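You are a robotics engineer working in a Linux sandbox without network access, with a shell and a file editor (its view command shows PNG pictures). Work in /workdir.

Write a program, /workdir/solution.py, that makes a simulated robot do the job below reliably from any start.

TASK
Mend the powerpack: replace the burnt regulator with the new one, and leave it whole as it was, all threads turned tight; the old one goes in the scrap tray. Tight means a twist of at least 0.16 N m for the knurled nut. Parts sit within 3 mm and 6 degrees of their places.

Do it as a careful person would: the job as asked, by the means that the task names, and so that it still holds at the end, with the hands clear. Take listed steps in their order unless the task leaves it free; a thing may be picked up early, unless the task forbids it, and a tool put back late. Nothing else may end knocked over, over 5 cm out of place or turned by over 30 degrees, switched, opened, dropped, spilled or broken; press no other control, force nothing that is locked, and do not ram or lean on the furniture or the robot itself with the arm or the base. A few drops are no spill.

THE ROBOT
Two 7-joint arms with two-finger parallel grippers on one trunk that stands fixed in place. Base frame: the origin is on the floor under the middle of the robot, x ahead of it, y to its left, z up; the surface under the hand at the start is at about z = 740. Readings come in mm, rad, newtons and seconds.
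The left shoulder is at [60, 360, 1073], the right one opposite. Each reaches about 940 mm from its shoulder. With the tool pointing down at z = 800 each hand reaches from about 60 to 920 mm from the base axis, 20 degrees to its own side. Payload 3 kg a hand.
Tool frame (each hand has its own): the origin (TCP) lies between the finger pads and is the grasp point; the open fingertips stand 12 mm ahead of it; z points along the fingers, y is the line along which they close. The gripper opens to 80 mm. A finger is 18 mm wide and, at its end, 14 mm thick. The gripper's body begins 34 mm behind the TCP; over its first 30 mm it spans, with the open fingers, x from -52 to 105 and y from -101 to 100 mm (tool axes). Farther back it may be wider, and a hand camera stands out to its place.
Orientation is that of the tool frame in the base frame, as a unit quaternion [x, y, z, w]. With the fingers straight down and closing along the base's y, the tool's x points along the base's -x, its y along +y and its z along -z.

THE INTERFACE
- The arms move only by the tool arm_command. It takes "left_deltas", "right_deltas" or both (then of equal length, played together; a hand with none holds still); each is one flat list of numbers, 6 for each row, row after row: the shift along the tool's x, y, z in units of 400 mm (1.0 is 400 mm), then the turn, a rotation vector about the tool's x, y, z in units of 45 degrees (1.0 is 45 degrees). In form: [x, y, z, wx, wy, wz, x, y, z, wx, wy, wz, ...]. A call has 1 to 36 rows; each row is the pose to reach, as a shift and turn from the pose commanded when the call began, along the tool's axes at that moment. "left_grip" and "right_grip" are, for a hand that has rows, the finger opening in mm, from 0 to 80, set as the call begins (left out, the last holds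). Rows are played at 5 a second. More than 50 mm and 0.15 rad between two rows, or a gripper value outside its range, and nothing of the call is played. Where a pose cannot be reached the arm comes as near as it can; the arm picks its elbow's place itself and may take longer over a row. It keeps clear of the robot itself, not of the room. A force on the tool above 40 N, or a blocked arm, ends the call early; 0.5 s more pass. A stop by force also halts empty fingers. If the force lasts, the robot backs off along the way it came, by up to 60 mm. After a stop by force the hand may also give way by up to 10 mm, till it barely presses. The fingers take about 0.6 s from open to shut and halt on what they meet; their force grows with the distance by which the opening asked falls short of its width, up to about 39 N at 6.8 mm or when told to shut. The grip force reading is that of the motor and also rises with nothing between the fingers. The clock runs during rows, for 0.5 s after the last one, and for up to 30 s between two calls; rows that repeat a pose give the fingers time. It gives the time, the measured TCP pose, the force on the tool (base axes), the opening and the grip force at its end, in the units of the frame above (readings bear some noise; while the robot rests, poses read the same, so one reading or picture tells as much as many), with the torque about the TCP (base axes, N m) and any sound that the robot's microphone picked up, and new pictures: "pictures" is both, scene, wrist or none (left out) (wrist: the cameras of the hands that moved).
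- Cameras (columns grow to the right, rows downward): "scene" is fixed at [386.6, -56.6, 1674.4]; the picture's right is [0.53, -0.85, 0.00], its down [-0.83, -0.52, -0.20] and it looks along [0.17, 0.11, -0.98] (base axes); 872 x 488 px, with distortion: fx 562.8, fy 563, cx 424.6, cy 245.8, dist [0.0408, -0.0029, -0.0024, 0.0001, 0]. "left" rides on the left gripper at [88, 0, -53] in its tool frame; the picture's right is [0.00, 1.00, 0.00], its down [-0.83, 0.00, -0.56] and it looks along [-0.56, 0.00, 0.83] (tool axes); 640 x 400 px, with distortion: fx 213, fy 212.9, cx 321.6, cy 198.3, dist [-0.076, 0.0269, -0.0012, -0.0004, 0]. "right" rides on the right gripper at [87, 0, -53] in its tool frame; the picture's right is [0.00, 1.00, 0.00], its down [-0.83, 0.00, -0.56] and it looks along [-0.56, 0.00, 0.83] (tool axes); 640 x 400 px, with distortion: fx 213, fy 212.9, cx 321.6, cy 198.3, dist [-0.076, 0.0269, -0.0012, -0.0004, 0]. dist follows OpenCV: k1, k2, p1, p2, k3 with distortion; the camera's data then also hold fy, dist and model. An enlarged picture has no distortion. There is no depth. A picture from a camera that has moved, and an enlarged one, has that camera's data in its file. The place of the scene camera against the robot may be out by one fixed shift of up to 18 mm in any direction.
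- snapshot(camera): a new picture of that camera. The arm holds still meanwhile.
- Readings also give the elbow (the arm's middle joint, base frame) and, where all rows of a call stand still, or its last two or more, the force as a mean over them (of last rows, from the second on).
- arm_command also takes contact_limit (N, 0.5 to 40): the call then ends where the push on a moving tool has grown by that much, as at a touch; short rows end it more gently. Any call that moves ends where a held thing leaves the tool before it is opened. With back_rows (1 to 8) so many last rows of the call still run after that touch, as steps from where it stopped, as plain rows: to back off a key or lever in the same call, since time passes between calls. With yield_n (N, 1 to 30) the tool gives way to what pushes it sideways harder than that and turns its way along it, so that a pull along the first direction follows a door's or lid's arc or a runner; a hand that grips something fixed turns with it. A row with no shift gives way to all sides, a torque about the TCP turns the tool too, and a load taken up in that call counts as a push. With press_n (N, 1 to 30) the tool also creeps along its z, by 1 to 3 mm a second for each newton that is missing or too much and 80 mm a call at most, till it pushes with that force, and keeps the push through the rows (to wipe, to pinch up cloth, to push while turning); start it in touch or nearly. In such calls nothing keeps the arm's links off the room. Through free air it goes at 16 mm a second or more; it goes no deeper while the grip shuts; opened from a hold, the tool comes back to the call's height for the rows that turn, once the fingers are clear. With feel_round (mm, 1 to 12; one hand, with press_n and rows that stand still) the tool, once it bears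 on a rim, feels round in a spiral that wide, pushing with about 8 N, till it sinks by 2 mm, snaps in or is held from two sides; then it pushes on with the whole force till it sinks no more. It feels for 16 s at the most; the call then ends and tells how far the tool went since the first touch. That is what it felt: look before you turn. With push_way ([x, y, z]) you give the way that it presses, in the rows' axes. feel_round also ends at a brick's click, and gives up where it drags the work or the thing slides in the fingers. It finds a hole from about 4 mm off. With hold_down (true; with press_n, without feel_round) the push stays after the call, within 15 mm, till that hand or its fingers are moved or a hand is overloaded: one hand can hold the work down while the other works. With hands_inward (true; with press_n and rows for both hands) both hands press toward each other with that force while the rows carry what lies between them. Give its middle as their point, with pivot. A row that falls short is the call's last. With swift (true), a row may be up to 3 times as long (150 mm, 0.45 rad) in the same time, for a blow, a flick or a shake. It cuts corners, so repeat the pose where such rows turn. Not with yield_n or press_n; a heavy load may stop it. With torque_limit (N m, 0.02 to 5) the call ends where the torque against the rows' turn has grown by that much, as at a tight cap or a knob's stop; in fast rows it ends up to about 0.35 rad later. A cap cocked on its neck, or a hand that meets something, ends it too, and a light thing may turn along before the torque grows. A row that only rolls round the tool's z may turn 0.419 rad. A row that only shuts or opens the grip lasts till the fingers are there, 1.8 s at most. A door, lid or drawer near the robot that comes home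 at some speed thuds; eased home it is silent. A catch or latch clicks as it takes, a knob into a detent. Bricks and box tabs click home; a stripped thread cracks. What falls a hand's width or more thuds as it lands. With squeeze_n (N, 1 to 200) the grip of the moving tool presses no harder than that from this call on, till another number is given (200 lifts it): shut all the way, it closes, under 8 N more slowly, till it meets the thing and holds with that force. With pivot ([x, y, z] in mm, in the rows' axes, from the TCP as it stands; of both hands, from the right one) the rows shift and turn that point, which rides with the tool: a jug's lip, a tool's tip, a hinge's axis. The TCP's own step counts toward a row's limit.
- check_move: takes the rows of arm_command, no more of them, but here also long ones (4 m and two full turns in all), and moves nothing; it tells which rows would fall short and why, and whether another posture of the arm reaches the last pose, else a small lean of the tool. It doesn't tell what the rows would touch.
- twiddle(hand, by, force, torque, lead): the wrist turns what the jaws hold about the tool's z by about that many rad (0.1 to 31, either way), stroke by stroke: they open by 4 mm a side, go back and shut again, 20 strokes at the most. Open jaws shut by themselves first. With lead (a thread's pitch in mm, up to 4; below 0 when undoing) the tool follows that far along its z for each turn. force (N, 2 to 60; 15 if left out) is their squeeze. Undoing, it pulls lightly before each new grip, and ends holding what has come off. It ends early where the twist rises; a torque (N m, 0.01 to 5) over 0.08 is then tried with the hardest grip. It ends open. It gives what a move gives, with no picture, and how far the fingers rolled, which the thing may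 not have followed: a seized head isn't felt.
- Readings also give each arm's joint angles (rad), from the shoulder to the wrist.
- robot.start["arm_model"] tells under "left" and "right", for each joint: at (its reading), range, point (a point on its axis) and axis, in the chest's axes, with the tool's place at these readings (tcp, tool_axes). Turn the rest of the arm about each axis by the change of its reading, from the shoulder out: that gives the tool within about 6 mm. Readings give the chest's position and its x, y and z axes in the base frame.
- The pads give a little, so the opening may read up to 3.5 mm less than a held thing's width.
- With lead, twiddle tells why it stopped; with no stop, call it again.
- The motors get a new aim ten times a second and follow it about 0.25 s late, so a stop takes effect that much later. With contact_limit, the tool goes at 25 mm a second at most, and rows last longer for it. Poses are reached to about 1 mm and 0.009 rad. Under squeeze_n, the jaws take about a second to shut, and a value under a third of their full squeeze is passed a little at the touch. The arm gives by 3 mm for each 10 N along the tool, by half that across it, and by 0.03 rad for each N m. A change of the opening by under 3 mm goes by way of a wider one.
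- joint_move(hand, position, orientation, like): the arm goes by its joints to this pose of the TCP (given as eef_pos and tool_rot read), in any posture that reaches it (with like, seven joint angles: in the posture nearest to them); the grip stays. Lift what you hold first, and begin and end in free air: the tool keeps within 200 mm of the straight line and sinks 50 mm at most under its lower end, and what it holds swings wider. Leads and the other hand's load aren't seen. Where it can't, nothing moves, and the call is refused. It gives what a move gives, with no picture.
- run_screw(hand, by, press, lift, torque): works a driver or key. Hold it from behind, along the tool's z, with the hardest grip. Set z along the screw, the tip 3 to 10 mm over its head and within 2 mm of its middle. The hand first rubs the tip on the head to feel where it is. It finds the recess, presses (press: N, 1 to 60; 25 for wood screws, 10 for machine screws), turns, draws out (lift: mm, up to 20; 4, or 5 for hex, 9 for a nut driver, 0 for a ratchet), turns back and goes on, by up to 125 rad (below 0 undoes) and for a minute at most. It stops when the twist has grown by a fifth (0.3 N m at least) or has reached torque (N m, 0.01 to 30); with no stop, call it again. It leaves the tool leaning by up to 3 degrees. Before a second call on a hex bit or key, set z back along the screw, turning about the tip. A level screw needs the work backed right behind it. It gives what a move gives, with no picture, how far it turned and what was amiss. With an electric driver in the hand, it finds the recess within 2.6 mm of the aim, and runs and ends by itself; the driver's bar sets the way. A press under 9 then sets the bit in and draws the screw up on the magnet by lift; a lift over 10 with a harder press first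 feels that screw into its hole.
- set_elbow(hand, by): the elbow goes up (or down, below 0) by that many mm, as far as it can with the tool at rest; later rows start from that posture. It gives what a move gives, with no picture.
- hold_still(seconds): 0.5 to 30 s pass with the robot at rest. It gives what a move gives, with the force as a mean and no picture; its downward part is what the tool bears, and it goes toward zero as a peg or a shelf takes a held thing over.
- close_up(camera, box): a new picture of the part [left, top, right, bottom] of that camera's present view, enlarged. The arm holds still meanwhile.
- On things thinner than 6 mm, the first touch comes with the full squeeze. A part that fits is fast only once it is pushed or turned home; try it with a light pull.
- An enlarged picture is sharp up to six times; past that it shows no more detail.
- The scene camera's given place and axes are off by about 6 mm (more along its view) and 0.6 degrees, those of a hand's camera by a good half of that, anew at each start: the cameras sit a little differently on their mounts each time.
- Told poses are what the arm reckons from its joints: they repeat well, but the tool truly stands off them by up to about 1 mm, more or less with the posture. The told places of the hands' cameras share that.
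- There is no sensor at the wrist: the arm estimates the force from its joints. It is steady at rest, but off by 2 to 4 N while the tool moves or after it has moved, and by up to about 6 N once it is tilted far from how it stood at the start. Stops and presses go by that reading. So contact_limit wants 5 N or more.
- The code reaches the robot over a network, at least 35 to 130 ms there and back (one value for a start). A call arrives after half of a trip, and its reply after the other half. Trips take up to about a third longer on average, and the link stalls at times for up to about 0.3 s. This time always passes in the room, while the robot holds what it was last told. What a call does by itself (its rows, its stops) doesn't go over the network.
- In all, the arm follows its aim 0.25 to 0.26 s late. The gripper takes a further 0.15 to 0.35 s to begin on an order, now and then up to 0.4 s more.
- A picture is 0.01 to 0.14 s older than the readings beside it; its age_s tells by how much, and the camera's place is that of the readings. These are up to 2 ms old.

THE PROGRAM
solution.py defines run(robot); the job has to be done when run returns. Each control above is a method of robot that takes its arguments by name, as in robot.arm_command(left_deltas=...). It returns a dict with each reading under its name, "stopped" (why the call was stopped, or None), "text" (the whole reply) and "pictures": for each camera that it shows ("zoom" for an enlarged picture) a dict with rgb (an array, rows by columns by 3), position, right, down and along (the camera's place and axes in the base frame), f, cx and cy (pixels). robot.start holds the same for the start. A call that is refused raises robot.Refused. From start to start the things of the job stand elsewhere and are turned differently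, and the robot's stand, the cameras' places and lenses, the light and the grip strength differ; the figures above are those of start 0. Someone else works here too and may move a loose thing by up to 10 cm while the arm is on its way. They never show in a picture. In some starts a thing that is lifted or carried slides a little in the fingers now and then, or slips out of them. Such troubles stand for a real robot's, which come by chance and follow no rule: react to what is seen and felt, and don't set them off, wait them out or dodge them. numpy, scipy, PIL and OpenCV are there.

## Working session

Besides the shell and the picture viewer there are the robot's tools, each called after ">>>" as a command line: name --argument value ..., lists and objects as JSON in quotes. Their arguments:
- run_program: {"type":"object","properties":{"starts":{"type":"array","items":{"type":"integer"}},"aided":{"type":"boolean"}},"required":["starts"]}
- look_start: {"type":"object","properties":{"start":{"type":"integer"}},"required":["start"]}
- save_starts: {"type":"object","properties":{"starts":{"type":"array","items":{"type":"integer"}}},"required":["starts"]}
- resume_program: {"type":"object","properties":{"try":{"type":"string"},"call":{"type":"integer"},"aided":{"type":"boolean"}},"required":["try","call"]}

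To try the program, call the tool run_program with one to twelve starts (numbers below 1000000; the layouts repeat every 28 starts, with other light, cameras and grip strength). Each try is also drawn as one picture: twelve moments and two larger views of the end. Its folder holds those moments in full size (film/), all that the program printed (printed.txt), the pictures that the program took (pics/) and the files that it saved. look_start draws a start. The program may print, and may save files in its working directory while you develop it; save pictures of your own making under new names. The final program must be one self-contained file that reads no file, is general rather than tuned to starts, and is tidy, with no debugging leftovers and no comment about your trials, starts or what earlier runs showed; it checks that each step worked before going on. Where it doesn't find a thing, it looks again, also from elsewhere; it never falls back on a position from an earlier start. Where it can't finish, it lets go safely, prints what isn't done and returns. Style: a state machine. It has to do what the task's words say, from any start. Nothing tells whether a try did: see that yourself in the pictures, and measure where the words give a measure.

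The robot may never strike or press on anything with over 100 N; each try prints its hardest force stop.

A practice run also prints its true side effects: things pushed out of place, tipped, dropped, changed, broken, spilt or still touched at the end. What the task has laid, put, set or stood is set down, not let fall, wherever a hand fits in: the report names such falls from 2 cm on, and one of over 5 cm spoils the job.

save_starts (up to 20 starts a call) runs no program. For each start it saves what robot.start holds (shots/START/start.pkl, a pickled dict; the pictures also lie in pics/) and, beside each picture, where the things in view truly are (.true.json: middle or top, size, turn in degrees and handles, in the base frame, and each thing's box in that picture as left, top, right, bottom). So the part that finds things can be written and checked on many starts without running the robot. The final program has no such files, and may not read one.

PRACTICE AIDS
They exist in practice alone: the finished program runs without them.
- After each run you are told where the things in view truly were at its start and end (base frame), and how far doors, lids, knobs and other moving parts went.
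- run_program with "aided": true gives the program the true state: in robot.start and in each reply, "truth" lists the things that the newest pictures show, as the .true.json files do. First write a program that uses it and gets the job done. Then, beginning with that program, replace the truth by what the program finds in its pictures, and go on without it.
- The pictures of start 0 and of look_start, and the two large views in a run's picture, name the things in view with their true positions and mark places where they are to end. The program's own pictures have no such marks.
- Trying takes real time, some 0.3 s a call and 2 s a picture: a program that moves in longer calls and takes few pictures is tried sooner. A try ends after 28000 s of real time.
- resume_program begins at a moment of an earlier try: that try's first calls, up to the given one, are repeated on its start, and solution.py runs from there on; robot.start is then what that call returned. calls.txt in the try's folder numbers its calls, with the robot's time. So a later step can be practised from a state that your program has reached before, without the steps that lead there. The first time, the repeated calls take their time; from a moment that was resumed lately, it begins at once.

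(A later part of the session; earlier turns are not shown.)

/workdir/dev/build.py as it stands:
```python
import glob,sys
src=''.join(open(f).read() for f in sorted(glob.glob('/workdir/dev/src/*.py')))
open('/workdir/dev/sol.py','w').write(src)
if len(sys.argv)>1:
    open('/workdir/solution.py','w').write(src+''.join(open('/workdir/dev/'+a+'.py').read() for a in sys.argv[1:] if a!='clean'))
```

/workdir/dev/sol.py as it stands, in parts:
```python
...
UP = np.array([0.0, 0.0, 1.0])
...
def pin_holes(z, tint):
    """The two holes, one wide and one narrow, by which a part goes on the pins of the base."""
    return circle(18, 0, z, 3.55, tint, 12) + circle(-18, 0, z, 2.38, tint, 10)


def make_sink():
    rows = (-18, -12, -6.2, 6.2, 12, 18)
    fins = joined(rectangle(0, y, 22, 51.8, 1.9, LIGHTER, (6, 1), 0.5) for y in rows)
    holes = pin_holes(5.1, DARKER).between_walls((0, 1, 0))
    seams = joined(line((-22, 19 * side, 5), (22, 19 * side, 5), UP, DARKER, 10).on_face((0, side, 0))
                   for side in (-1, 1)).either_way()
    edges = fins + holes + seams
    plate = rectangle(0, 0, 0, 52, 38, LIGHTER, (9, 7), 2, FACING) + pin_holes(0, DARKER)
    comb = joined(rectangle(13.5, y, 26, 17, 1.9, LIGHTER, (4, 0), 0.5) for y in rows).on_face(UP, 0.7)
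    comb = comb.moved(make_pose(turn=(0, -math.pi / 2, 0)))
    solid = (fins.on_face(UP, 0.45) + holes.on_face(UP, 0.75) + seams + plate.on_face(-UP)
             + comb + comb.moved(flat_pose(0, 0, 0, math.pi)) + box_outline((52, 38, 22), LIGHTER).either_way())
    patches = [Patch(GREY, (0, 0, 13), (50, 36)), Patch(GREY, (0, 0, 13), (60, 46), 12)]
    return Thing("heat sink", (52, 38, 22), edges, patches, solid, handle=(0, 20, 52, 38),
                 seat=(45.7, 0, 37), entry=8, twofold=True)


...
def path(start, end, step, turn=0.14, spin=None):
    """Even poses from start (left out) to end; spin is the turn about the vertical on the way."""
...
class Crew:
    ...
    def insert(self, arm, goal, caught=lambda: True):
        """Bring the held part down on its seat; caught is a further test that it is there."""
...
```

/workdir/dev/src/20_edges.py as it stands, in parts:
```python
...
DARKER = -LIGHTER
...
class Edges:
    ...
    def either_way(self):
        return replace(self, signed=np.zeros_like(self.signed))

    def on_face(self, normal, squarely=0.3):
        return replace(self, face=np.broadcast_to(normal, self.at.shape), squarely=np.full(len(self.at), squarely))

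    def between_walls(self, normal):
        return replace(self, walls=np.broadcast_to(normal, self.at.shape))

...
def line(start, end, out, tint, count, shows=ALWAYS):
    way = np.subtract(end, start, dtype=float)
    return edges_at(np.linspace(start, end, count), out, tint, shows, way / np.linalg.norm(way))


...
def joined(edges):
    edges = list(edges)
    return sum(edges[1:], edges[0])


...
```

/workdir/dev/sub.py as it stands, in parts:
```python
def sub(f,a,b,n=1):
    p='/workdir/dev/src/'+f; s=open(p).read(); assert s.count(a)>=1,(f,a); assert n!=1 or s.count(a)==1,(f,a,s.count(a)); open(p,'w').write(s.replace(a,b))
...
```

```bash
cd /workdir; cat dev/src/60_crew*
```

```text
# ---------------------------------------------------------------- handling things

TRAVEL_Z = TABLE_Z + 95     # clear of all that stands on the table
HOVER = 70.0                # over a grasp, the height from which the camera has a good view
NEAR = 22.0                 # and the height at which the fingertips just clear the thing
ELBOW_ROOM = 200.0          # what the elbow is to keep off the wall
SURE = 0.5                  # the share of a thing's edges that has to match
SURER = 0.6                 # and of one that may lie any way up
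FIRM, HARDEST = 25, 200     # squeezes

# How a held thing may stray in the tool's axes; the nut lies in the grooves of the pads.
IN_HAND = (6, 0.3, 6, 0.01, 0.15, 0.01)
IN_GROOVES = (0.15, 0.15, 6, 0.005, 0.02, 0.005)

# Where else a part is tried that does not go on its seat, in the base's axes.
FEELERS = ((0, 0), (-0.9, 0), (0.9, 0), (0, -0.9), (0, 0.9), (0, 0))


class Crew:
    """Both arms at the table: they look, pick up, lay down and seat."""

    def __init__(self, robot):
        self.robot = robot
        self.arms = [Arm(robot, hand) for hand in ("left", "right")]
        self.scene = Scene(self.arms)

    # ------------------------------------------------------------ getting about

    @staticmethod
    def must(arm, arrived, doing):
        if not arrived:
            raise Setback(f"the {arm.hand} arm stopped {doing}: {arm.reading['stopped'] or 'out of reach'}")

    @staticmethod
    def above(arm, tool):
        """The tool pose raised till hand and load clear all that is on the table."""
        return shifted(tool, UP * max(TRAVEL_Z - arm.bulk(tool)[:, 2].min(), 0))

    def hover(self, arm, tool):
        return self.above(arm, shifted(tool, UP * HOVER))

    def fly(self, arm, goal, grip=None):
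        """Go up, then across, clear of the wall and within reach, to a goal in free air."""
        table, start = self.scene.table, self.above(arm, arm.aim)
        if start[2, 3] > arm.aim[2, 3] + 4:
            self.must(arm, arm.move(start, 20), "rising")

        def wall(tool):
            return table.to_wall(arm.bulk(tool)).min()

        keep, poses = min(wall(start), wall(goal), 25), [arm.aim]
        reach = max(arm.posture(start)[0], arm.posture(goal)[0], WRIST_EASY)
        for pose in path(start, goal, 30, spin=arm.spin_between(start, goal)):
            pose = arm.drawn_in(self.above(arm, pose), reach)
            pose = shifted(pose, table.pose[:3, 1] * min(wall(pose) - keep, 0))
            poses += path(poses[-1], pose, 45, 0.145)
        del poses[0]
        while poses:
            count = self.mind_elbow(arm)
            self.must(arm, arm.play(poses[:count], grip), "on its way")
            poses, grip = poses[count:], None
        self.mind_elbow(arm)

    def mind_elbow(self, arm):
        """Raise an elbow that has swung out towards the wall; gives for how many rows it is safe now."""
        if self.scene.table.to_wall(arm.elbow) < ELBOW_ROOM:
            arm.raise_elbow()
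        return max(int(self.scene.table.to_wall(arm.elbow) - ELBOW_ROOM) // 12, 5)

    def park(self, arm):
        self.fly(arm, tool_down((305, 271 * arm.side, 1150), -arm.side * 150 * DEG))
        arm.parked = True

    def travel(self, arm, goal, grip=None):
        """Fly to a goal, with the other arm out of the way."""
        for other in self.arms:
            if other is not arm and not other.parked:
                self.park(other)
        arm.parked = False
        if arm.twisted:
            self.fly(arm, self.scene.lookout(arm, 0))
            arm.untwist()
        self.fly(arm, goal, grip)

    # ------------------------------------------------------------ looking

    def overview(self):
        """The view of the scene camera."""
        picture = self.robot.snapshot(camera="scene")["pictures"]["scene"]
        return View(picture, camera_pose(picture))

    def glance(self, arm, thing, pose, doubt):
        """The fit of a thing within doubt (mm) of this pose, from an enlarged picture, or None."""
        picture = arm.zoom(carry(pose, thing.corners(doubt + 3)))
        fit = picture and match(arm.view(picture), thing, pose, doubt)
        return fit if fit and fit.share >= SURE and fit.matched >= 16 else None

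    def examine(self, arm, thing, pose):
        """The fit of a fallen part near this pose, whichever way up it lies, or None."""
        picture = arm.zoom(carry(pose, thing.corners(14)))
        fit = picture and recognise(arm.view(picture), thing, pose)
        sound = fit and fit.share >= SURER and fit.matched >= 16
        return fit if sound and room(carry(fit.pose, thing.core()), self.scene.others(thing)) > INSIDE else None

    def spot(self, views, thing):
        """Fits of a thing in the arms' present views, up to the first one that convinces."""
        scene, fits = self.scene, []
        found = [(score, guess, arm) for arm, view in views.items() for foot in scene.heights(thing)
                 for score, guess in sightings(view, thing, scene.table, foot, scene.others(thing))]
        for _, guess, arm in sorted(found, key=lambda sighting: -sighting[0])[:7]:
            if thing.twofold and thing.pose is not None and guess[:3, 0] @ thing.pose[:3, 0] < 0:
                guess = spun(guess, math.pi)
            tumbled = thing.fallen and thing.solid
            fit = self.examine(arm, thing, guess) if tumbled else self.glance(arm, thing, guess, 12)
            if fit:
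                fits.append(fit)
                if fit.convincing:
                    break
        return fits

    def find(self, thing, views=None):
        """Seek a thing from where the hands are, and then from one lookout after another."""
        thing.lost = True
        lookouts = [(arm, tool) for arm in sorted(self.arms, key=lambda arm: arm.parked)
                    for tool in (self.scene.lookout(arm, along) for along in (0, 0.55, -0.55))
                    if arm.strain(tool) < math.inf]
        fits = self.spot(views or {arm: arm.snapshot() for arm in self.arms if not arm.parked}, thing)
        for arm, tool in lookouts:
            if any(fit.convincing or not thing.fallen for fit in fits):
                break
            self.travel(arm, tool)
            fits += self.spot({arm: arm.snapshot()}, thing)
        if not fits:
            thing.fallen = bool(thing.seat) and not thing.seated
            raise Setback(f"the {thing.name} is nowhere to be seen")
        self.scene.note(thing, max(fits, key=lambda fit: (fit.convincing, fit.merit)).pose)

    def locate(self, thing):
        """Find a thing that was lost, and see from close by how a fallen one lies."""
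        if thing.lost:
            self.find(thing)
        if thing.fallen:
            arm, tool = self.scene.vantage(thing)
            self.travel(arm, tool, WIDEST)
            fit = thing.solid and self.examine(arm, thing, thing.pose)
            if fit:
                thing.pose = fit.pose
            if tilt_of(thing.pose) < TOPPLED:
                self.watch(arm, thing, 3 if fit else 8)
                self.scene.settle(thing)

    def review(self):
        """See anew where the loose things lie."""
        for thing in self.scene.others(self.scene.base):
            if not (thing.seated or thing.fallen or thing.lost):
                self.find(thing)

    def watch(self, arm, thing, doubt):
        """Bring a thing's pose up to date; where it is gone, find it and begin the step anew."""
        fit = self.glance(arm, thing, thing.pose, doubt)
        if fit is None:
            if thing in self.scene.things:
                self.find(self.scene.anchor() if thing.seated else thing)
            raise Setback(f"the {thing.name} was not where it had been seen")
        self.scene.note(thing, fit.pose)

    def check_load(self, arm):
        """Measure how the held thing sits in the fingers; False if the picture leaves that open."""
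        thing = arm.load
        if not arm.holds():
            raise Setback(f"the {thing.name} has slipped from the fingers")
        view = arm.view(arm.zoom(carry(arm.pose @ arm.held, thing.corners(9))), load_hidden=False)
        grooved = thing is self.scene.nut
        aside, leans = ([0], [0]) if grooved else (spaced(9, 1.5), range(-18, 19, 3))
        starts = [view.tool @ make_pose(shift, (0, lean * DEG, 0))
                  for shift in box_points(aside, [0], np.arange(-6, 15, 1.5)) for lean in leans]
        fit = view.best_fit(thing.edges.moved(arm.held), view.tool, starts, IN_GROOVES if grooved else IN_HAND)
        if fit.share >= SURE:
            arm.held = inverse(view.tool) @ fit.pose @ arm.held
        return fit.share >= SURE

    # ------------------------------------------------------------ picking up and letting go

    def reach_for(self, thing, grasp):
        """Bring the open fingers round a thing."""
        arm, scene, planned = grasp.arm, self.scene, thing.pose
        self.travel(arm, self.hover(arm, grasp.tool(planned)), grasp.opening)
        if thing.seated and thing is not scene.anchor():
            self.watch(arm, scene.anchor(), 8)
        self.watch(arm, thing, 8)
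        tool = grasp.tool(thing.pose)
        if planned[:3, 0] @ thing.pose[:3, 0] < 0.8 or scene.effort(arm, tool, grasp.openings, thing) == math.inf:
            raise Setback(f"the {thing.name} lies otherwise than was planned for")
        self.must(arm, arm.move(shifted(tool, UP * NEAR), 15), "coming down")
        self.watch(arm, thing, 2)
        tool = grasp.tool(thing.pose)
        over = shifted(tool, UP * NEAR)
        self.must(arm, arm.play([over] + path(over, tool, 5), contact_limit=8), f"at the {thing.name}")

    @staticmethod
    def grip(arm, thing, width, squeeze):
        arm.set_fingers(0, squeeze_n=squeeze)
        if not -3.5 < arm.gap - width < 2:
            raise Setback(f"the fingers did not close on the {thing.name}")

    def take(self, thing, grasp):
        """Lift the thing that is between the fingers, and see that it came along."""
        arm = grasp.arm
        self.grip(arm, thing, grasp.width, HARDEST if thing is self.scene.cover else FIRM)
        arm.load, arm.held, arm.width = thing, inverse(grasp.hold), arm.gap
        down, guided = arm.aim, 6 if self.scene.on_table(thing) else thing.entry + 4
        if not arm.rise(guided, 5, contact_limit=12, free=False) and arm.holds():
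            arm.load = None
            arm.move(down, 5, contact_limit=20, free=False)
            raise Setback(f"the {thing.name} does not come free")
        thing.seated = thing.fallen = False
        self.must(arm, arm.move(self.above(arm, arm.aim), 20), f"lifting the {thing.name}")
        self.check_load(arm)

    def fetch(self, thing, spots, suits):
        """Take up a thing by a grasp that suits one of its spots; gives the arm and that spot."""
        scene = self.scene
        for _ in range(3):
            plan = scene.plan(thing, spots(thing), suits)
            arm, goal = plan.grasp.arm, plan.goal
            if spots == scene.seat_spots and not plan.relay and not thing.fallen:
                # The pack is measured now, by the same hand, while that is still empty.
                stood = scene.base.pose
                self.travel(arm, self.hover(arm, goal @ plan.grasp.hold), plan.grasp.opening)
                self.watch(arm, scene.anchor(), 8)
                goal = scene.base.pose @ inverse(stood) @ goal
            self.reach_for(thing, plan.grasp)
            self.take(thing, plan.grasp)
            if not plan.relay:
                return arm, goal
            self.lay(arm, goal)
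        raise Setback(f"no grasp suits the {thing.name}")

    def release(self, arm):
        """Open the fingers and draw the hand up and off."""
        if arm.shut:
            arm.set_fingers(round(arm.gap + 9))
        arm.load = None
        self.must(arm, arm.rise(NEAR, 8, contact_limit=10), "leaving")
        self.must(arm, arm.move(self.above(arm, shifted(arm.aim, UP * (HOVER - NEAR))), 25), "leaving")

    def let_go(self):
        """Leave both hands empty and clear of the table; what they hold is set down."""
        for arm in self.arms:
            thing = arm.load
            if thing:
                thing.pose = arm.pose @ arm.held
                if arm.holds():
                    self.lay(arm, self.scene.resting_place(arm, self.scene.table_spots(thing)))
                else:
                    arm.load, thing.lost, thing.fallen = None, True, True
            if self.above(arm, arm.aim)[2, 3] > arm.aim[2, 3] + 4:
                self.release(arm)

    # ------------------------------------------------------------ putting down

    def descend(self, arm, goal, height):
        """Bring the held thing down to that height over its goal, and measure it again."""
        tool = goal @ inverse(arm.held)
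        over = at_height(tool, arm.aim[2, 3])
        poses = path(arm.aim, over, 10) + path(over, shifted(tool, UP * height), 5)
        self.must(arm, arm.play(poses, contact_limit=8), f"lowering the {arm.load.name}")
        self.check_load(arm)

    @staticmethod
    def touch_down(arm, goal, height, push):
        """From that height, let the held thing down till it bears; gives how far over its goal it is."""
        tool = goal @ inverse(arm.held)
        over = shifted(tool, UP * height)
        arm.play(path(arm.aim, over, 5) + path(over, shifted(tool, UP * -3.5), 1.5), contact_limit=push, free=False)
        if not arm.holds():
            raise Setback(f"the {arm.load.name} has slipped from the fingers")
        arm.aim = arm.pose
        return arm.pose[2, 3] - tool[2, 3]

    def set_down(self, arm, goal):
        """Bring the held thing to a goal on the table or in the tray, and let go once it bears."""
        thing = arm.load
        self.travel(arm, self.above(arm, goal @ inverse(arm.held)))
        self.check_load(arm)
        self.scene.tried.append(replace(thing, pose=goal))
        self.descend(arm, goal, 6)
        if self.touch_down(arm, goal, 6, 6) > 4:
            raise Setback(f"something is in the way of the {thing.name}")
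        self.scene.tried.clear()
        thing.pose = levelled(goal, carry(goal, thing.underside())[:, 2].min())
        self.release(arm)

    def lay(self, arm, goal):
        """Set the held thing down, and see that it stays there."""
        thing = arm.load
        self.set_down(arm, goal)
        self.watch(arm, thing, 8)

    def make_ready(self, thing):
        """Locate a part; a toppled one is tipped from face to face till it stands upright."""
        for _ in range(6):
            self.locate(thing)
            if tilt_of(thing.pose) < TOPPLED:
                return
            if not thing.solid:
                break
            lying, top = thing.as_it_lies()
            self.scene.settle(lying)
            thing.lost = True
            plan = self.scene.tipping(lying, top)
            self.reach_for(lying, plan.grasp)
            self.take(lying, plan.grasp)
            self.set_down(plan.grasp.arm, plan.goal)
        raise Setback(f"the {thing.name} does not come upright")

    def insert(self, arm, goal, caught=lambda: True):
        """Bring the held part down on its seat; caught is a further test that it is there."""
        thing, anchor = arm.load, self.scene.anchor()
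        self.travel(arm, self.hover(arm, goal @ inverse(arm.held)))
        known = self.check_load(arm) or thing.round
        if not known or carry(arm.held, (thing.handle[0], 0, thing.size[2]))[2] > 7:
            raise Setback(f"the {thing.name} does not sit well enough in the fingers")
        if thing is not self.scene.cover:
            seen = self.glance(arm, anchor, anchor.pose, 3)
            if seen is None or apart(seen.pose, anchor.pose) > 4:
                raise Setback("the pack has been moved")
        clear = thing.entry + 4
        self.descend(arm, goal, clear)
        for feeler in FEELERS:
            aside = self.scene.base.pose[:3, :2] @ feeler
            height = self.touch_down(arm, shifted(goal, aside), clear, 9)
            self.check_load(arm)
            if height < 2 and tilt_of(arm.pose @ arm.held) < 3 * DEG and caught():
                return
            self.must(arm, arm.rise(clear - height, 5, free=False), f"lifting the {thing.name}")
            self.check_load(arm)
        raise Setback(f"the {thing.name} does not go on its seat")
```

```bash
cd /workdir; cat dev/src/70_job*; cat dev/hold_test.py
```

```text
# ---------------------------------------------------------------- the job

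TIGHT = 0.3             # N m: the twist to which the nut is turned, well over what counts as tight
LEAST_TIGHT = 0.2       # and what will do where the fingers slip before that
LAST_NIP = 15 * DEG     # a further turn, which makes up for the doubt in the twist's reading
MOST_SETBACKS = 9       # in any one state


class State(Enum):
    """The steps of the job, in their order."""
    SURVEY = "find the table and the things on it"
    MAKE_ROOM = "draw the pack off the wall if the hands need the room"
    UNDO_NUT = "undo the nut and lay it aside"
    LIFT_COVER = "lay the cover aside"
    LIFT_SINK = "lay the heat sink aside"
    SCRAP_OLD = "put the burnt regulator in the scrap tray"
    FIT_NEW = "seat the new regulator"
    FIT_SINK = "seat the heat sink"
    FIT_COVER = "seat the cover"
    START_NUT = "start the nut on its thread"
    TIGHTEN_NUT = "turn the nut tight"
    PUT_BACK = "put the pack back where it stood"
    WITHDRAW = "take the hands clear"
    DONE = "nothing"

    def onward(self):
        """This state and those after it."""
        states = list(State)
        return states[states.index(self):]


class Job(Crew):
    """One method for each state; it ends well or raises a Setback."""

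    def __init__(self, robot):
        super().__init__(robot)
        self.home = None        # the pose that the pack was drawn away from

    def survey(self):
        scene = self.scene
        unsure = [arm for arm in self.arms if not arm.calibrate()]
        views = {arm: arm.snapshot() for arm in self.arms}
        scene.table = Table.find(views.values()) or Table.find([self.overview()])
        if scene.table is None:
            raise Setback("the table is not in sight")
        for arm in unsure:
            self.travel(arm, scene.lookout(arm, 0))
            arm.calibrate()
        for thing in (scene.cover, scene.new, scene.tray):
            self.find(thing, None if any(arm.parked for arm in self.arms) else views)

    def make_room(self):
        home = self.scene.base.pose if self.home is None else self.home
        goal = self.scene.roomier_place(home)
        if goal is not None:
            self.home = home
            self.move_pack(goal, 6)

    def undo_nut(self):
        scene, nut = self.scene, self.scene.nut
        self.make_ready(nut)
        if not nut.seated:
            self.lay_aside(nut, scene.nut_spots)
            return
        arm, sweep = self.reach_for_nut(undoing=True)
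        while True:
            self.stroke(arm, -sweep, HARDEST if scene.undone < 0.3 else FIRM, 0.4)
            if scene.undone > THREAD_TURNS - 1.5 and self.nut_is_free(arm):
                break
            if scene.undone > 3 * THREAD_TURNS:
                raise Setback("the nut does not come off")
            self.swing_back(arm, sweep)
        scene.undone = THREAD_TURNS
        hold = tool_down((0, 0, nut.handle[1]), 0)
        nut.pose = arm.aim @ inverse(hold)
        self.take(nut, Grasp(arm, hold, arm.gap))
        self.lay(arm, scene.resting_place(arm, scene.nut_spots(nut)))

    def lift_cover(self):
        self.lay_aside(self.scene.cover, self.scene.table_spots)

    def lift_sink(self):
        self.lay_aside(self.scene.sink, self.scene.table_spots)

    def scrap_old(self):
        scene, old, tray = self.scene, self.scene.old, self.scene.tray
        self.locate(tray)
        self.locate(old)
        # One that has slipped into the tray is set down anew only where that is easy.
        easy = tilt_of(old.pose) < TOPPLED and any(grasp.cost < BRUSH_COST for grasp in scene.takes(old))
        if easy or not scene.in_tray(old):
            self.make_ready(old)
            arm, goal = self.fetch(old, scene.tray_spots, lambda grasp: True)
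            goal = inverse(tray.pose) @ goal
            self.travel(arm, self.above(arm, tray.pose @ goal @ inverse(arm.held)))
            self.watch(arm, tray, 12)
            self.lay(arm, tray.pose @ goal)
            self.watch(arm, tray, 4)
        if not scene.in_tray(old):
            raise Setback("the burnt regulator is not in the tray")
        scene.things.remove(old)

    def fit_new(self):
        self.fit(self.scene.new)

    def fit_sink(self):
        self.fit(self.scene.sink)

    def fit_cover(self):
        self.fit(self.scene.cover)

    def start_nut(self):
        scene, nut = self.scene, self.scene.nut
        self.make_ready(nut)
        if nut.seated:
            # It has slipped on to its stud, and may sit cocked there.
            self.undo_nut()
        scene.undone = THREAD_TURNS
        strokes = self.strokes()
        arm, goal = self.fetch(nut, scene.seat_spots, lambda grasp: grasp.arm is strokes.arm and not grasp.lean)
        sweep = strokes.last - strokes.first

        def takes_thread():
            arm.roll(sweep, 0.14, press_n=4, free=False)
            if arm.holds() and not self.nut_is_free(arm):
                return True
            arm.roll(-sweep, free=False)
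            return False

        self.insert(arm, spun(goal, strokes.last - yaw_of(goal @ inverse(arm.held))), takes_thread)
        nut.seated, scene.undone = True, THREAD_TURNS - sweep / math.tau
        self.release(arm)

    def tighten_nut(self):
        scene = self.scene
        arm, sweep = self.reach_for_nut(undoing=False)
        while scene.undone > 0:
            turned = self.stroke(arm, min(sweep, math.tau * scene.undone + 0.1), FIRM, 0.3, 0.25)
            self.swing_back(arm, -turned)
            if turned < 0.1:
                break
        self.twist_home(arm, sweep)

    def put_back(self):
        if self.home is not None:
            self.move_pack(self.home, 1.5)
            if self.scene.strokes().arm:
                self.twist_home(*self.reach_for_nut(undoing=False))

    def withdraw(self):
        for arm in self.arms:
            if self.scene.table and not arm.parked:
                self.park(arm)

    # ------------------------------------------------------------ what the states share

    def lay_aside(self, part, spots):
        self.make_ready(part)
        if not self.scene.on_table(part):
            self.lay(*self.fetch(part, spots, is_upright))

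    def fit(self, part):
        scene = self.scene
        self.make_ready(part)
        if part.seated:
            return
        arm, goal = self.fetch(part, scene.seat_spots, is_upright)
        self.insert(arm, goal)
        part.pose, part.fallen = goal, True
        self.release(arm)
        self.watch(arm, part, 3)
        scene.settle(part)
        if not part.seated:
            raise Setback(f"the {part.name} is not on its seat")

    def move_pack(self, goal, within):
        """Carry the closed pack by its nut, just off the table, till it stands that near the goal."""
        scene, nut = self.scene, self.scene.nut
        while np.linalg.norm(offset(scene.base.pose, goal) * (1, 1, 0, 0, 0, 40)) > within:
            grasp = scene.pack_grasp(goal)
            arm = grasp.arm
            self.reach_for(nut, grasp)
            self.grip(arm, nut, grasp.width, HARDEST)
            start, end = arm.aim, goal @ inverse(scene.base.pose) @ arm.aim
            self.must(arm, arm.rise(12, 2, free=False), "lifting the pack")
            arm.play(path(arm.aim, shifted(end, UP * 12), 4, 0.03), free=False)
            arm.rise(start[2, 3] - 5 - arm.aim[2, 3], 1.5, contact_limit=10, free=False)
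            scene.note(scene.cover, arm.pose @ inverse(start) @ scene.cover.pose)
            self.release(arm)
            self.watch(arm, scene.cover, 8)
            within += 1.5

    # ------------------------------------------------------------ the nut on its stud

    def strokes(self):
        strokes = self.scene.strokes()
        if strokes.arm is None:
            raise Setback("no hand can turn the nut where the pack stands")
        return strokes

    def reach_for_nut(self, undoing):
        """Bring the open fingers round the nut, ready for a stroke; gives the arm and its sweep."""
        nut, strokes = self.scene.nut, self.strokes()
        nut.pose = self.scene.seat_of(nut)
        hold = tool_down((0, 0, nut.handle[1]), (strokes.first if undoing else strokes.last) - yaw_of(nut.pose))
        self.reach_for(nut, Grasp(strokes.arm, hold, nut.handle[3]))
        return strokes.arm, strokes.last - strokes.first

    def stroke(self, arm, angle, squeeze, turn, torque=None):
        """Grip the nut and turn it in rows of that turn, up to the torque; gives how far it went."""
        self.grip(arm, self.scene.nut, self.scene.nut.handle[3], squeeze)
        before = arm.aim
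        arm.roll(angle, turn, free=False, **({"torque_limit": torque} if torque else {}))
        turned = offset(before, arm.aim)[5]
        self.scene.undone -= turned / math.tau
        return turned

    def swing_back(self, arm, angle):
        """Open the fingers, turn them back round the nut and follow it along its thread."""
        scene, nut = self.scene, self.scene.nut
        arm.set_fingers(NUT_OPENING)
        self.must(arm, arm.roll(angle), "turning back")
        place = (*nut.pose[:2, 3], scene.seat_of(nut)[2, 3] + nut.handle[1])
        self.must(arm, arm.move(tool_down(place, yaw_of(arm.aim))), "at the nut")

    @staticmethod
    def nut_is_free(arm):
        """Pull lightly at the gripped nut; a free one stays raised."""
        before = arm.pose[2, 3]
        arm.rise(2.2, free=False)
        if arm.pose[2, 3] - before > 1.3:
            return True
        arm.rise(-2.2, free=False)
        return False

    def twist_home(self, arm, sweep):
        """Turn the nut slowly with the hardest grip, till three times running the twist rises to tight."""
        sweep, twist, stops = min(sweep, 60 * DEG), TIGHT, 0
        for _ in range(20):
            turned = self.stroke(arm, sweep, HARDEST, 0.04, twist)
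            stops = stops + 1 if "torque" in (arm.reading["stopped"] or "") else 0
            self.swing_back(arm, -turned)
            if stops == 3:
                self.swing_back(arm, -self.stroke(arm, LAST_NIP, HARDEST, 0.04, twist + 0.15))
                self.scene.undone = 0
                self.release(arm)
                return
            if not stops and self.scene.undone < -0.25:
                twist = max(twist - 0.04, LEAST_TIGHT)
        raise Setback("the nut does not get tight")


def run(robot):
    job, state, setbacks = Job(robot), State.SURVEY, 0
    while state is not State.DONE and setbacks <= MOST_SETBACKS + 2:
        try:
            if setbacks:
                job.let_go()
            if setbacks >= MOST_SETBACKS:
                job.withdraw()
                break
            if setbacks >= 2:
                job.review()
            getattr(job, state.name.lower())()
            state, setbacks = state.onward()[1], 0
        except (Setback, robot.Refused) as setback:
            print(f"Setback while trying to {state.value}: {setback}.")
            setbacks += 1
    if state is State.DONE:
        print("The powerpack is mended.")
    else:
        print("Not done:", "; ".join(step.value for step in state.onward()[:-1]) + ".")
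import sys; sys.path.insert(0,'/workdir/dev')
from rec_test import *
import sol
class A:
    pass
def ld(f):
    d=pickle.load(open(f,'rb')); sc=Scene([]); th={t.name:t for t in sc.things}[d['thing']]
    if d['gap']<10 or (len(sys.argv)>1 and sys.argv[1] not in th.name): return None
    view=mk(d,d['pic']); img=d['pic']['rgb'][...,::-1].copy(); held=d['held']
    arm=A(); arm.load=th; arm.holds=lambda:True; arm.pose=view.tool; arm.held=held; arm.zoom=lambda p:None; arm.view=lambda p,load_hidden:view
    crew=A(); crew.scene=sc; keep={}
    bf=view.best_fit
    def w(*a,**k): keep['f']=bf(*a,**k); return keep['f']
    view.best_fit=w; t0=time.time(); Crew.check_load(crew,arm); fit=keep['f']; dt=time.time()-t0
    pose=view.tool@arm.held
    sh,n,_,fo,good=view.find_edges(th.edges,pose,0.5); good=good>.025
    for a,g,o in zip(view.pixels(carry(pose,th.edges.at[sh])),good,fo):
        cv2.circle(img,tuple(a.round().astype(int)),2,(0,255,0) if g else (0,0,255),-1)
    cv2.putText(img,f[5:-4],(4,24),0,0.8,(0,255,255),2)
    e=offset(d['true'],arm.held); t=d['truth'][{'cover':'powerpack cover'}.get(th.name,th.name)]
    e2=carry(pose,th.middle)-t['centre']; o=offset(inverse(held),inverse(d['true']))
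    return '%s %s gap %.0f %d/%d %.2f off %s err %s %s  truth %s %.1f/%d %.1fs'%(f[14:-4],th.name[:4],d['gap'],fit.matched,fit.shown,fit.share,np.round(o[[0,2,4]]*[1,1,57]),np.round(e[:3],1),np.round(e[3:]*57,1),np.round(e2,1),tilt_of(pose)/DEG,t['tilt'],dt),np.linalg.norm(e[:2])+abs(e[2])/2+np.linalg.norm(e[3:])*20,img,th.name+str(round(d['gap']/5)),fit.share
if __name__=='__main__':
    R=[r for r in Pool(2).map(ld,sorted(glob.glob('runs/03[4-9]*/hold_*.pkl'))) if r]
    R.sort(key=lambda r:-r[1])
    for r in R[:16]: print(r[0])
    for k in sorted({r[3] for r in R}): print(k,sum(r[3]==k for r in R),'err',np.round(np.percentile([r[1] for r in R if r[3]==k],[50,75,90,100]),1),'share',np.round(np.percentile([r[4] for r in R if r[3]==k],[0,10,50]),2))
    ims=[cv2.resize(r[2],(800,500)) for r in R[:4]]
    while len(ims)%2: ims.append(ims[0]*0)
    cv2.imwrite('view/m.png',np.vstack([np.hstack(ims[k:k+2]) for k in range(0,len(ims),2)]))
```

```bash
cd /workdir; python3 dev/build.py; time python3 dev/hold_test.py heat; cat dev/rec_test.py; cat dev/ld_test.py
```

```text
225/hold_222 heat gap 37 56/92 0.61 off [-2. -4.  8.] err [7.5 0.1 0.5] [ 0.1 -0.  -0.1]  truth [-5.8 -3.7 -0.3] 0.1/0 0.1s
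226/hold_314 heat gap 38 35/89 0.39 off [ 4. -2. -8.] err [ 1.3 -0.5  2. ] [-0.1  7.6 -0.1]  truth [-2.1 -2.7  2.1] 8.2/0 0.1s
226/hold_204 heat gap 38 43/89 0.48 off [ 3. -3. -4.] err [ 1.4 -0.3  3.1] [ 0.1  3.7 -0.1]  truth [-2.3 -2.2  3.3] 4.2/0 0.1s
225/hold_343 heat gap 52 48/86 0.56 off [ 2. -6. -6.] err [-0.1  2.2 -0.6] [ 0.7 -0.2 -0.1]  truth [-0.  -2.7 -2.5] 0.7/0 0.1s
226/hold_341 heat gap 52 84/87 0.97 off [ 3. -6.  9.] err [-0.   0.9 -1.5] [ 1.  -0.1  0.2]  truth [ 0.9 -1.5 -1.1] 1.2/0 0.1s
227/hold_173 heat gap 52 82/86 0.95 off [-3. -3.  5.] err [-0.4 -1.1 -1.2] [-0.4 -0.1 -0.1]  truth [-0.1  1.2 -0.4] 0.7/0 0.1s
226/hold_247 heat gap 52 67/85 0.79 off [-0.  1. -0.] err [ 0.2  1.1 -1. ] [ 0.9 -0.1  0.2]  truth [ 1.1 -2.  -0.2] 1.3/0 0.1s
230/hold_309 heat gap 52 85/86 0.99 off [ 1. -4.  8.] err [ 0.2 -1.2 -0.8] [-0.4 -0.  -0.2]  truth [ 0.1  0.5 -0.5] 0.5/0 0.1s
227/hold_235 heat gap 52 76/84 0.90 off [-4. -3. -2.] err [-0.6 -0.9 -0.7] [-0.2  0.1 -0. ]  truth [ 0.9  0.8 -0.5] 0.6/0 0.1s
230/hold_223 heat gap 52 82/84 0.98 off [-2. -5. -8.] err [ 0.6 -1.  -0.3] [-0.1 -0.1  0.1]  truth [0.3 1.2 0.1] 0.3/0 0.1s
230/hold_253 heat gap 52 81/84 0.96 off [-0.  0. -0.] err [-0.8  0.3  0.3] [0.4 0.  0.1]  truth [ 0.8 -0.1  1. ] 0.2/0 0.1s
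226/hold_232 heat gap 38 82/88 0.93 off [-3. -2. -1.] err [0.5 0.3 0.5] [-0.2 -0.8 -0.2]  truth [-1.4 -1.8 -3.8] 0.3/0 0.1s
230/hold_197 heat gap 52 83/86 0.97 off [ 3. -6. -0.] err [-0.3 -0.6 -0.4] [0.4 0.1 0.1]  truth [ 1.2 -0.6  0.4] 0.2/0 0.1s
227/hold_296 heat gap 52 77/84 0.92 off [-1. -3. -0.] err [ 0.4 -0.8 -0. ] [ 0.3 -0.2  0.1]  truth [ 0.8 -0.6  0.5] 0.3/0 0.1s
225/hold_235 heat gap 52 84/86 0.98 off [ 3. -6.  6.] err [0.7 0.1 0.3] [ 0.2 -0.1  0.2]  truth [ 0.3 -0.9 -0.3] 0.2/0 0.1s
225/hold_313 heat gap 52 84/86 0.98 off [-1. -8. -1.] err [ 0.4 -0.6 -0.1] [-0.4  0.   0.3]  truth [-0.5  1.4 -0. ] 0.9/0 0.1s
heat sink10 27 err [0.8 1.3 1.9 2.7] share [0.56 0.66 0.92]
heat sink7 12 err [0.8 0.9 1.  7.8] share [0.59 0.61 0.87]
heat sink8 13 err [0.7 0.9 3.6 5. ] share [0.39 0.5  0.89]
import sys; sys.path.insert(0,'/workdir/dev')
import pickle,glob,time
from multiprocessing import Pool
from sol import *
cv2.setNumThreads(1)
def mk(d,p):
    tool=camera_pose(p)@inverse(MOUNT); v=View(p,tool@d['mount'],tool)
    for b in hand_bodies(d['gap']): v.hide(carry(tool,b))
    return v
def one(f):
    d=pickle.load(open(f,'rb')); sc=Scene([]); th={t.name:t for t in sc.things}[d['thing']]
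    if th.solid is None: return None
    t=d['truth'][th.name]; c=np.array(t['centre']); table=Table(*d['table'])
    wide,zoom=mk(d,d['wide']),mk(d,d['pic']); [setattr(x,'pose',d['poses'][x.name][0]) or setattr(x,'lost',d['poses'][x.name][2]) for x in sc.things]; th.seated=False; th.fallen=True; t0=time.time()
    found=[(s,g) for foot in sc.heights(th) for s,g in sightings(wide,th,table,foot,sc.others(th))]
    found.sort(key=lambda x:-x[0]); cam=wide.pose[:3,3]
    def ray(g):
        u=carry(g,UP*th.size[2]/2)-cam; u/=np.linalg.norm(u); return np.linalg.norm(np.cross(c-cam,u))
    near=[(k,s,g) for k,(s,g) in enumerate(found) if ray(g)<25]
    if not near: return dict(f=f,name=th.name,tilt=t['tilt'],msg='NOSIGHT '+str([(round(s,2),round(ray(g))) for s,g in found])+' inner %.2f'%wide.likeness(th.patches[0].colour,c+box_points(spaced(8,2),spaced(8,2),[0])).mean(),ok=False,dist=np.linalg.norm(c-cam),insight=bool(wide.in_sight(wide.pixels(c))))
    fits=[recognise(zoom,th,g) for k,s,g in near]; b=max(fits,key=lambda x:x.merit)
    e=carry(b.pose,UP*th.size[2]/2)-c; tl=tilt_of(b.pose)/DEG
    ok=abs(tl-t['tilt'])<15 and np.linalg.norm(e)<12 and b.share>=.5
    img=d['pic']['rgb'][...,::-1].copy(); sh,n,_,fo,good=zoom.find_edges(th.solid,b.pose,0.5); good=good>.025
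    for a,g in zip(zoom.pixels(carry(b.pose,th.solid.at[sh])),good): cv2.circle(img,tuple(a.round().astype(int)),3,(0,255,0) if g else (0,0,255),-1)
    cv2.putText(img,f[14:-4],(4,24),0,0.8,(0,255,255),2)
    return dict(f=f,name=th.name,tilt=t['tilt'],ok=ok,dist=np.linalg.norm(c-cam),img=cv2.resize(img,(400,250)),insight=True,share=b.share,
      msg='rank %d score %.2f ray %.0f | tilt %.0f err %s %d/%d | %s %.1fs'%(near[0][0],near[0][1],ray(near[0][2]),tl,np.round(e),b.matched,b.shown,[(round(x.merit),round(tilt_of(x.pose)/DEG)) for x in fits],time.time()-t0))
if __name__=='__main__':
    fs=sorted(glob.glob('runs/0[2-9]*/fall_'+(sys.argv[1] if len(sys.argv)>1 else '')+'*.pkl'))
    R=[r for r in Pool(2).map(one,fs) if r and r['insight']]
    for n in sorted({r['name'] for r in R}):
        for up in (True,False):
            for close in (True,False):
                q=[r for r in R if r['name']==n and (r['tilt']<6)==up and (r['dist']<235)==close]
                print(n,'upright' if up else 'toppled','close' if close else 'far',sum(r['ok'] for r in q),'/',len(q),'share',np.round(np.percentile([r['share'] for r in q if r['ok']] or [0],[0,10,50]),2))
    bad=[r for r in R if not r['ok']]
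    for r in bad[:40]: print(r['f'][14:-4],r['tilt'],'d%.0f'%r['dist'],r['msg'])
    ims=[r['img'] for r in (bad if len(sys.argv)<3 else [r for r in R if r['tilt']>6][::int(sys.argv[2])]) if 'img' in r][:16]
    while len(ims)%4: ims.append(ims[0]*0)
    if ims: cv2.imwrite('view/m.png',np.vstack([np.hstack(ims[k:k+4]) for k in range(0,len(ims),4)]))
import sys; sys.path.insert(0,'/workdir/dev')
from rec_test import *
def ld(f):
    d=pickle.load(open(f,'rb')); sc=Scene([]); th={t.name:t for t in sc.things}[d['thing']]
    if th.name!='heat sink' or 'truth' not in d or th.name not in d['truth']: return None
    t=d['truth'][th.name]; view=mk(d,d['pic']); img=d['pic']['rgb'][...,::-1].copy()
    if 'held' in d:
        held=d['held']
        if abs(tilt_of(view.tool@held)/DEG-t['tilt'])>25 or t['tilt']>35: return None
        starts=[view.tool@make_pose(s,(0,l*DEG,0)) for s in box_points(spaced(9,1.5),[0],np.arange(-6,15,1.5)) for l in range(-18,19,3)]
        fit=view.best_fit(th.edges.moved(held),view.tool,starts,IN_HAND); pose=fit.pose@held
    else:
        if t['tilt']>2 or np.linalg.norm(carry(d['pose'],th.middle)-t['centre'])>12: return None
        fit=match(view,th,d['pose'],d['doubt']); pose=fit.pose
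    sh,n,_,fo,good=view.find_edges(th.edges,pose,0.5); good=good>.025
    for a,g,o in zip(view.pixels(carry(pose,th.edges.at[sh])),good,fo):
        cv2.circle(img,tuple(a.round().astype(int)),2,(0,255,0) if g else (0,0,255),-1)
    e=carry(pose,th.middle)-t['centre']
    return '%s gap %.0f %d/%d %.2f err %s tilt %.1f/%d'%(f[5:-4],d['gap'],fit.matched,fit.shown,fit.share,np.round(e,1),tilt_of(pose)/DEG,t['tilt']),np.linalg.norm(e),img
if __name__=='__main__':
    R=[r for r in Pool(2).map(ld,sorted(f for a in sys.argv[1:] for f in glob.glob(a))) if r]
    for r in R: print(r[0])
    ims=[cv2.resize(r[2],(800,500)) for r in sorted(R,key=lambda r:-r[1])[:4]]
    while len(ims)%2: ims.append(ims[0]*0)
    cv2.imwrite('view/m.png',np.vstack([np.hstack(ims[k:k+2]) for k in range(0,len(ims),2)]))
real	0m5.233s
user	0m8.243s
sys	0m0.590s
```

View /workdir/view/m.png

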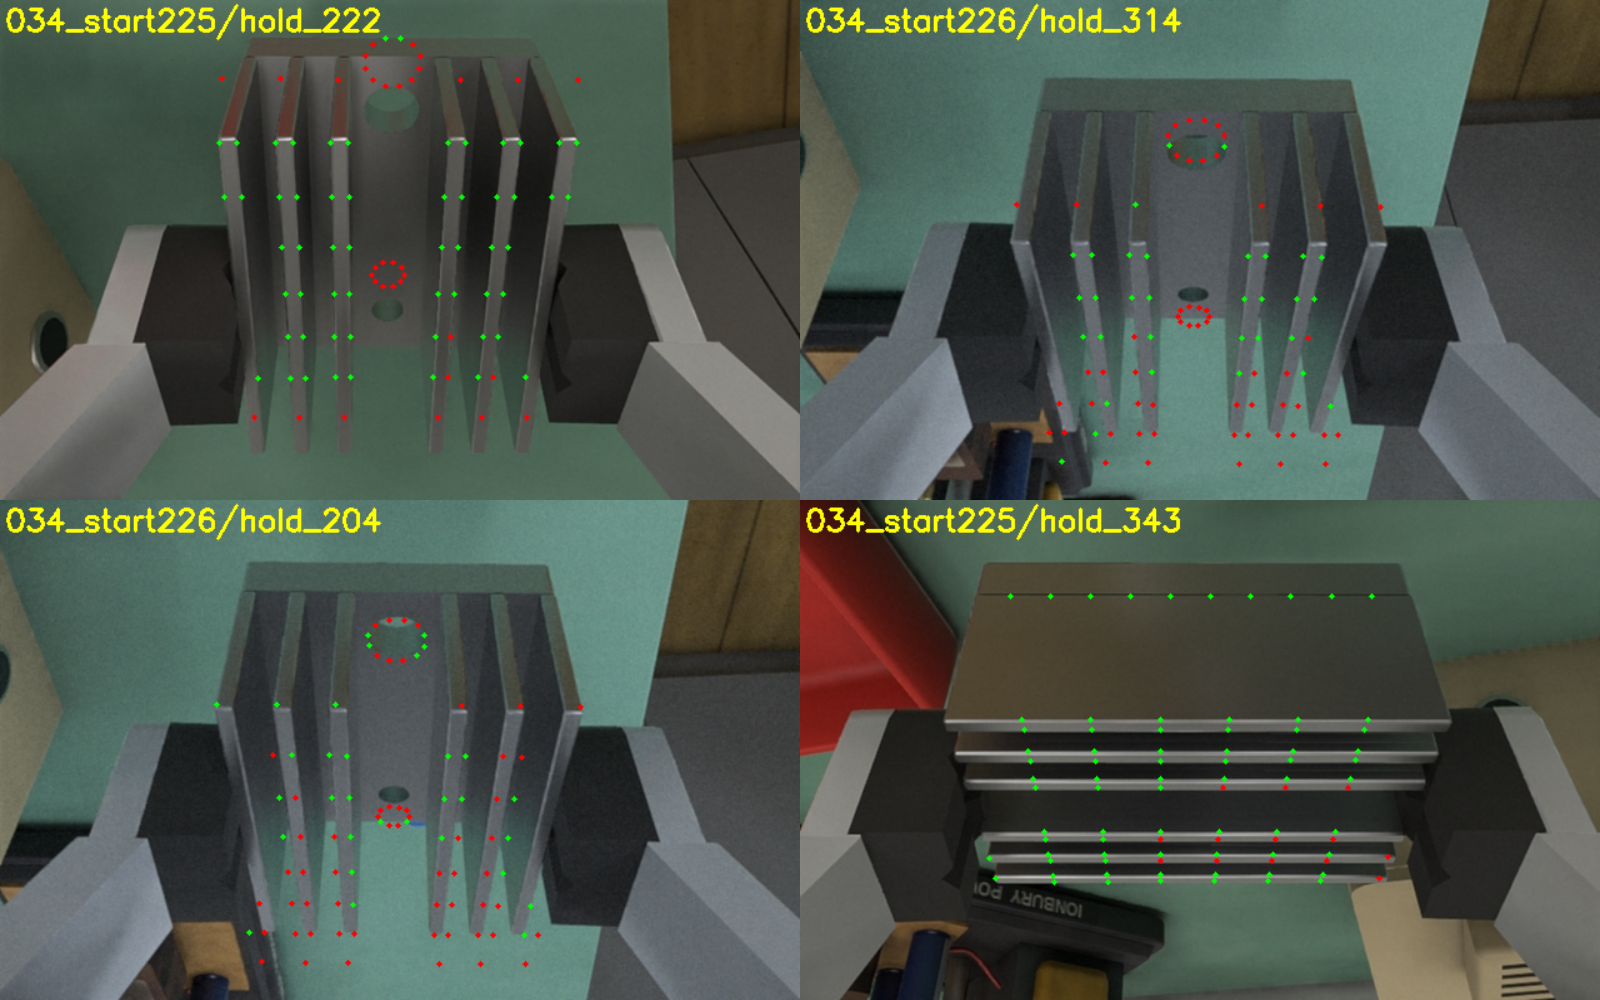

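```bash
cd /workdir; cp -r dev/src dev/src_035pre; 
(python3 dev/rec_test.py hea | head -12; python3 dev/rec_test.py knu | head -5; python3 dev/ld_test.py 'runs/03*/gl_*' > /tmp/gl0.txt; wc -l /tmp/gl0.txt; sort -k6 /tmp/gl0.txt | awk '{print $5}' | sort -n | head -8 | tr '\n' ' ') 2>&1 | cut -c1-200
```

```text
heat sink upright close 10 / 11 share [0.76 0.78 0.91]
heat sink upright far 7 / 8 share [0.78 0.78 0.83]
heat sink toppled close 15 / 15 share [0.69 0.81 0.89]
heat sink toppled far 4 / 4 share [0.81 0.83 0.87]
9/fall_hea_399 0 d154 rank 4 score 0.56 ray 16 | tilt 176 err [-23.  10.  23.] 37/71 | [(2, 162), (7, 176)] 4.9s
9/fall_hea_402 0 d268 rank 0 score 0.74 ray 3 | tilt 16 err [ 2. 10. 28.] 82/132 | [(24, 13), (29, 16)] 4.2s
knurled nut upright close 25 / 25 share [0.79 0.81 0.85]
knurled nut upright far 22 / 22 share [0.77 0.79 0.82]
knurled nut toppled close 40 / 42 share [0.57 0.69 0.79]
knurled nut toppled far 16 / 16 share [0.71 0.74 0.81]
2/fall_knu_236 90 d173 rank 0 score 1.00 ray 2 | tilt 122 err [-1.  2.  2.] 37/65 | [(-5, 89), (2, 43), (3, 122)] 2.8s
126 /tmp/gl0.txt
0.42 0.47 0.50 0.56 0.64 0.78 0.78 0.79 
```

```bash
cd /workdir; cat > /tmp/e1.py <<'E'
import sys; sys.path.insert(0,'/workdir/dev'); from sub import *
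sub('25_things','''    holes = pin_holes(5.1, DARKER).between_walls((0, 1, 0))
    seams = joined(line((-22, 19 * side, 5), (22, 19 * side, 5), UP, DARKER, 10).on_face((0, side, 0))
                   for side in (-1, 1)).either_way()
    edges = fins + holes + seams
''','''    holes = pin_holes(5.1, DARKER).between_walls((0, 1, 0))
    seams = joined(line((-22, 19 * side, 5), (22, 19 * side, 5), UP, DARKER, 10).on_face((0, side, 0))
                   for side in (-1, 1)).either_way()
    ends = joined(line((26 * side, -16, 0), (26 * side, 16, 0), (0, 0, -1), DARKER, 8).on_face((side, 0, 0), 0.15)
                  + line((26 * side, -3.5, 5), (26 * side, 3.5, 5), (side, 0, 0), DARKER, 5).between_walls((0, 1, 0))
                  for side in (-1, 1))
    edges = fins + (holes + seams + ends).either_way()
''')
E
cat dev/sub.py; python3 /tmp/e1.py; python3 dev/build.py; python3 dev/hold_test.py heat | cut -c1-170
```

```text
def sub(f,a,b,n=1):
    p='/workdir/dev/src/'+f; s=open(p).read(); assert s.count(a)>=1,(f,a); assert n!=1 or s.count(a)==1,(f,a,s.count(a)); open(p,'w').write(s.replace(a,b))
def between(f,a,b,new):
    p='/workdir/dev/src/'+f; s=open(p).read(); i=s.index(a); j=s.index(b,i) if b else len(s); open(p,'w').write(s[:i]+new+s[j:])
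225/hold_222 heat gap 37 56/92 0.61 off [-2. -4.  8.] err [7.5 0.1 0.5] [ 0.1 -0.  -0.1]  truth [-5.8 -3.7 -0.3] 0.1/0 0.1s
226/hold_314 heat gap 38 35/89 0.39 off [ 4. -2. -8.] err [ 1.3 -0.5  2. ] [-0.1  7.6 -0.1]  truth [-2.1 -2.7  2.1] 8.2/0 0.1s
226/hold_204 heat gap 38 43/89 0.48 off [ 3. -3. -4.] err [ 1.4 -0.3  3.1] [ 0.1  3.7 -0.1]  truth [-2.3 -2.2  3.3] 4.2/0 0.1s
225/hold_343 heat gap 52 48/86 0.56 off [ 2. -6. -6.] err [-0.1  2.2 -0.6] [ 0.7 -0.2 -0.1]  truth [-0.  -2.7 -2.5] 0.7/0 0.1s
226/hold_341 heat gap 52 84/87 0.97 off [ 3. -6.  9.] err [-0.   0.9 -1.5] [ 1.  -0.1  0.2]  truth [ 0.9 -1.5 -1.1] 1.2/0 0.1s
227/hold_173 heat gap 52 82/86 0.95 off [-3. -3.  5.] err [-0.4 -1.1 -1.2] [-0.4 -0.1 -0.1]  truth [-0.1  1.2 -0.4] 0.7/0 0.1s
226/hold_247 heat gap 52 67/85 0.79 off [-0.  1. -0.] err [ 0.2  1.1 -1. ] [ 0.9 -0.1  0.2]  truth [ 1.1 -2.  -0.2] 1.3/0 0.2s
230/hold_309 heat gap 52 85/86 0.99 off [ 1. -4.  8.] err [ 0.2 -1.2 -0.8] [-0.4 -0.  -0.2]  truth [ 0.1  0.5 -0.5] 0.5/0 0.1s
227/hold_235 heat gap 52 76/84 0.90 off [-4. -3. -2.] err [-0.6 -0.9 -0.7] [-0.2  0.1 -0. ]  truth [ 0.9  0.8 -0.5] 0.6/0 0.1s
230/hold_223 heat gap 52 82/84 0.98 off [-2. -5. -8.] err [ 0.6 -1.  -0.3] [-0.1 -0.1  0.1]  truth [0.3 1.2 0.1] 0.3/0 0.1s
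230/hold_253 heat gap 52 81/84 0.96 off [-0.  0. -0.] err [-0.8  0.3  0.3] [0.4 0.  0.1]  truth [ 0.8 -0.1  1. ] 0.2/0 0.1s
226/hold_232 heat gap 38 82/88 0.93 off [-3. -2. -1.] err [0.5 0.3 0.5] [-0.2 -0.8 -0.2]  truth [-1.4 -1.8 -3.8] 0.3/0 0.2s
230/hold_197 heat gap 52 83/86 0.97 off [ 3. -6. -0.] err [-0.3 -0.6 -0.4] [0.4 0.1 0.1]  truth [ 1.2 -0.6  0.4] 0.2/0 0.1s
227/hold_296 heat gap 52 77/84 0.92 off [-1. -3. -0.] err [ 0.4 -0.8 -0. ] [ 0.3 -0.2  0.1]  truth [ 0.8 -0.6  0.5] 0.3/0 0.2s
225/hold_235 heat gap 52 84/86 0.98 off [ 3. -6.  6.] err [0.7 0.1 0.3] [ 0.2 -0.1  0.2]  truth [ 0.3 -0.9 -0.3] 0.2/0 0.1s
225/hold_313 heat gap 52 84/86 0.98 off [-1. -8. -1.] err [ 0.4 -0.6 -0.1] [-0.4  0.   0.3]  truth [-0.5  1.4 -0. ] 0.9/0 0.2s
heat sink10 27 err [0.8 1.3 1.9 2.7] share [0.56 0.66 0.92]
heat sink7 12 err [0.8 0.9 1.  7.8] share [0.59 0.61 0.87]
heat sink8 13 err [0.7 0.9 3.6 5. ] share [0.39 0.5  0.89]Traceback (most recent call last):
  File "/tmp/e1.py", line 2, in <module>
    sub('25_things','''    holes = pin_holes(5.1, DARKER).between_walls((0, 1, 0))
    ~~~^^^^^^^^^^^^^^^^^^^^^^^^^^^^^^^^^^^^^^^^^^^^^^^^^^^^^^^^^^^^^^^^^^^^^^^^^^^
        seams = joined(line((-22, 19 * side, 5), (22, 19 * side, 5), UP, DARKER, 10).on_face((0, side, 0))
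        ^^^^^^^^^^^^^^^^^^^^^^^^^^^^^^^^^^^^^^^^^^^^^^^^^^^^^^^^^^^^^^^^^^^^^^^^^^^^^^^^^^^^^^^^^^^^^^^^^^
    ...<8 lines>...
        edges = fins + (holes + seams + ends).either_way()
        ^^^^^^^^^^^^^^^^^^^^^^^^^^^^^^^^^^^^^^^^^^^^^^^^^^
    ''')
    ^^^^
  File "/workdir/dev/sub.py", line 2, in sub
    p='/workdir/dev/src/'+f; s=open(p).read(); assert s.count(a)>=1,(f,a); assert n!=1 or s.count(a)==1,(f,a,s.count(a)); open(p,'w').write(s.replace(a,b))
                               ~~~~^^^
FileNotFoundError: [Errno 2] No such file or directory: '/workdir/dev/src/25_things'
```

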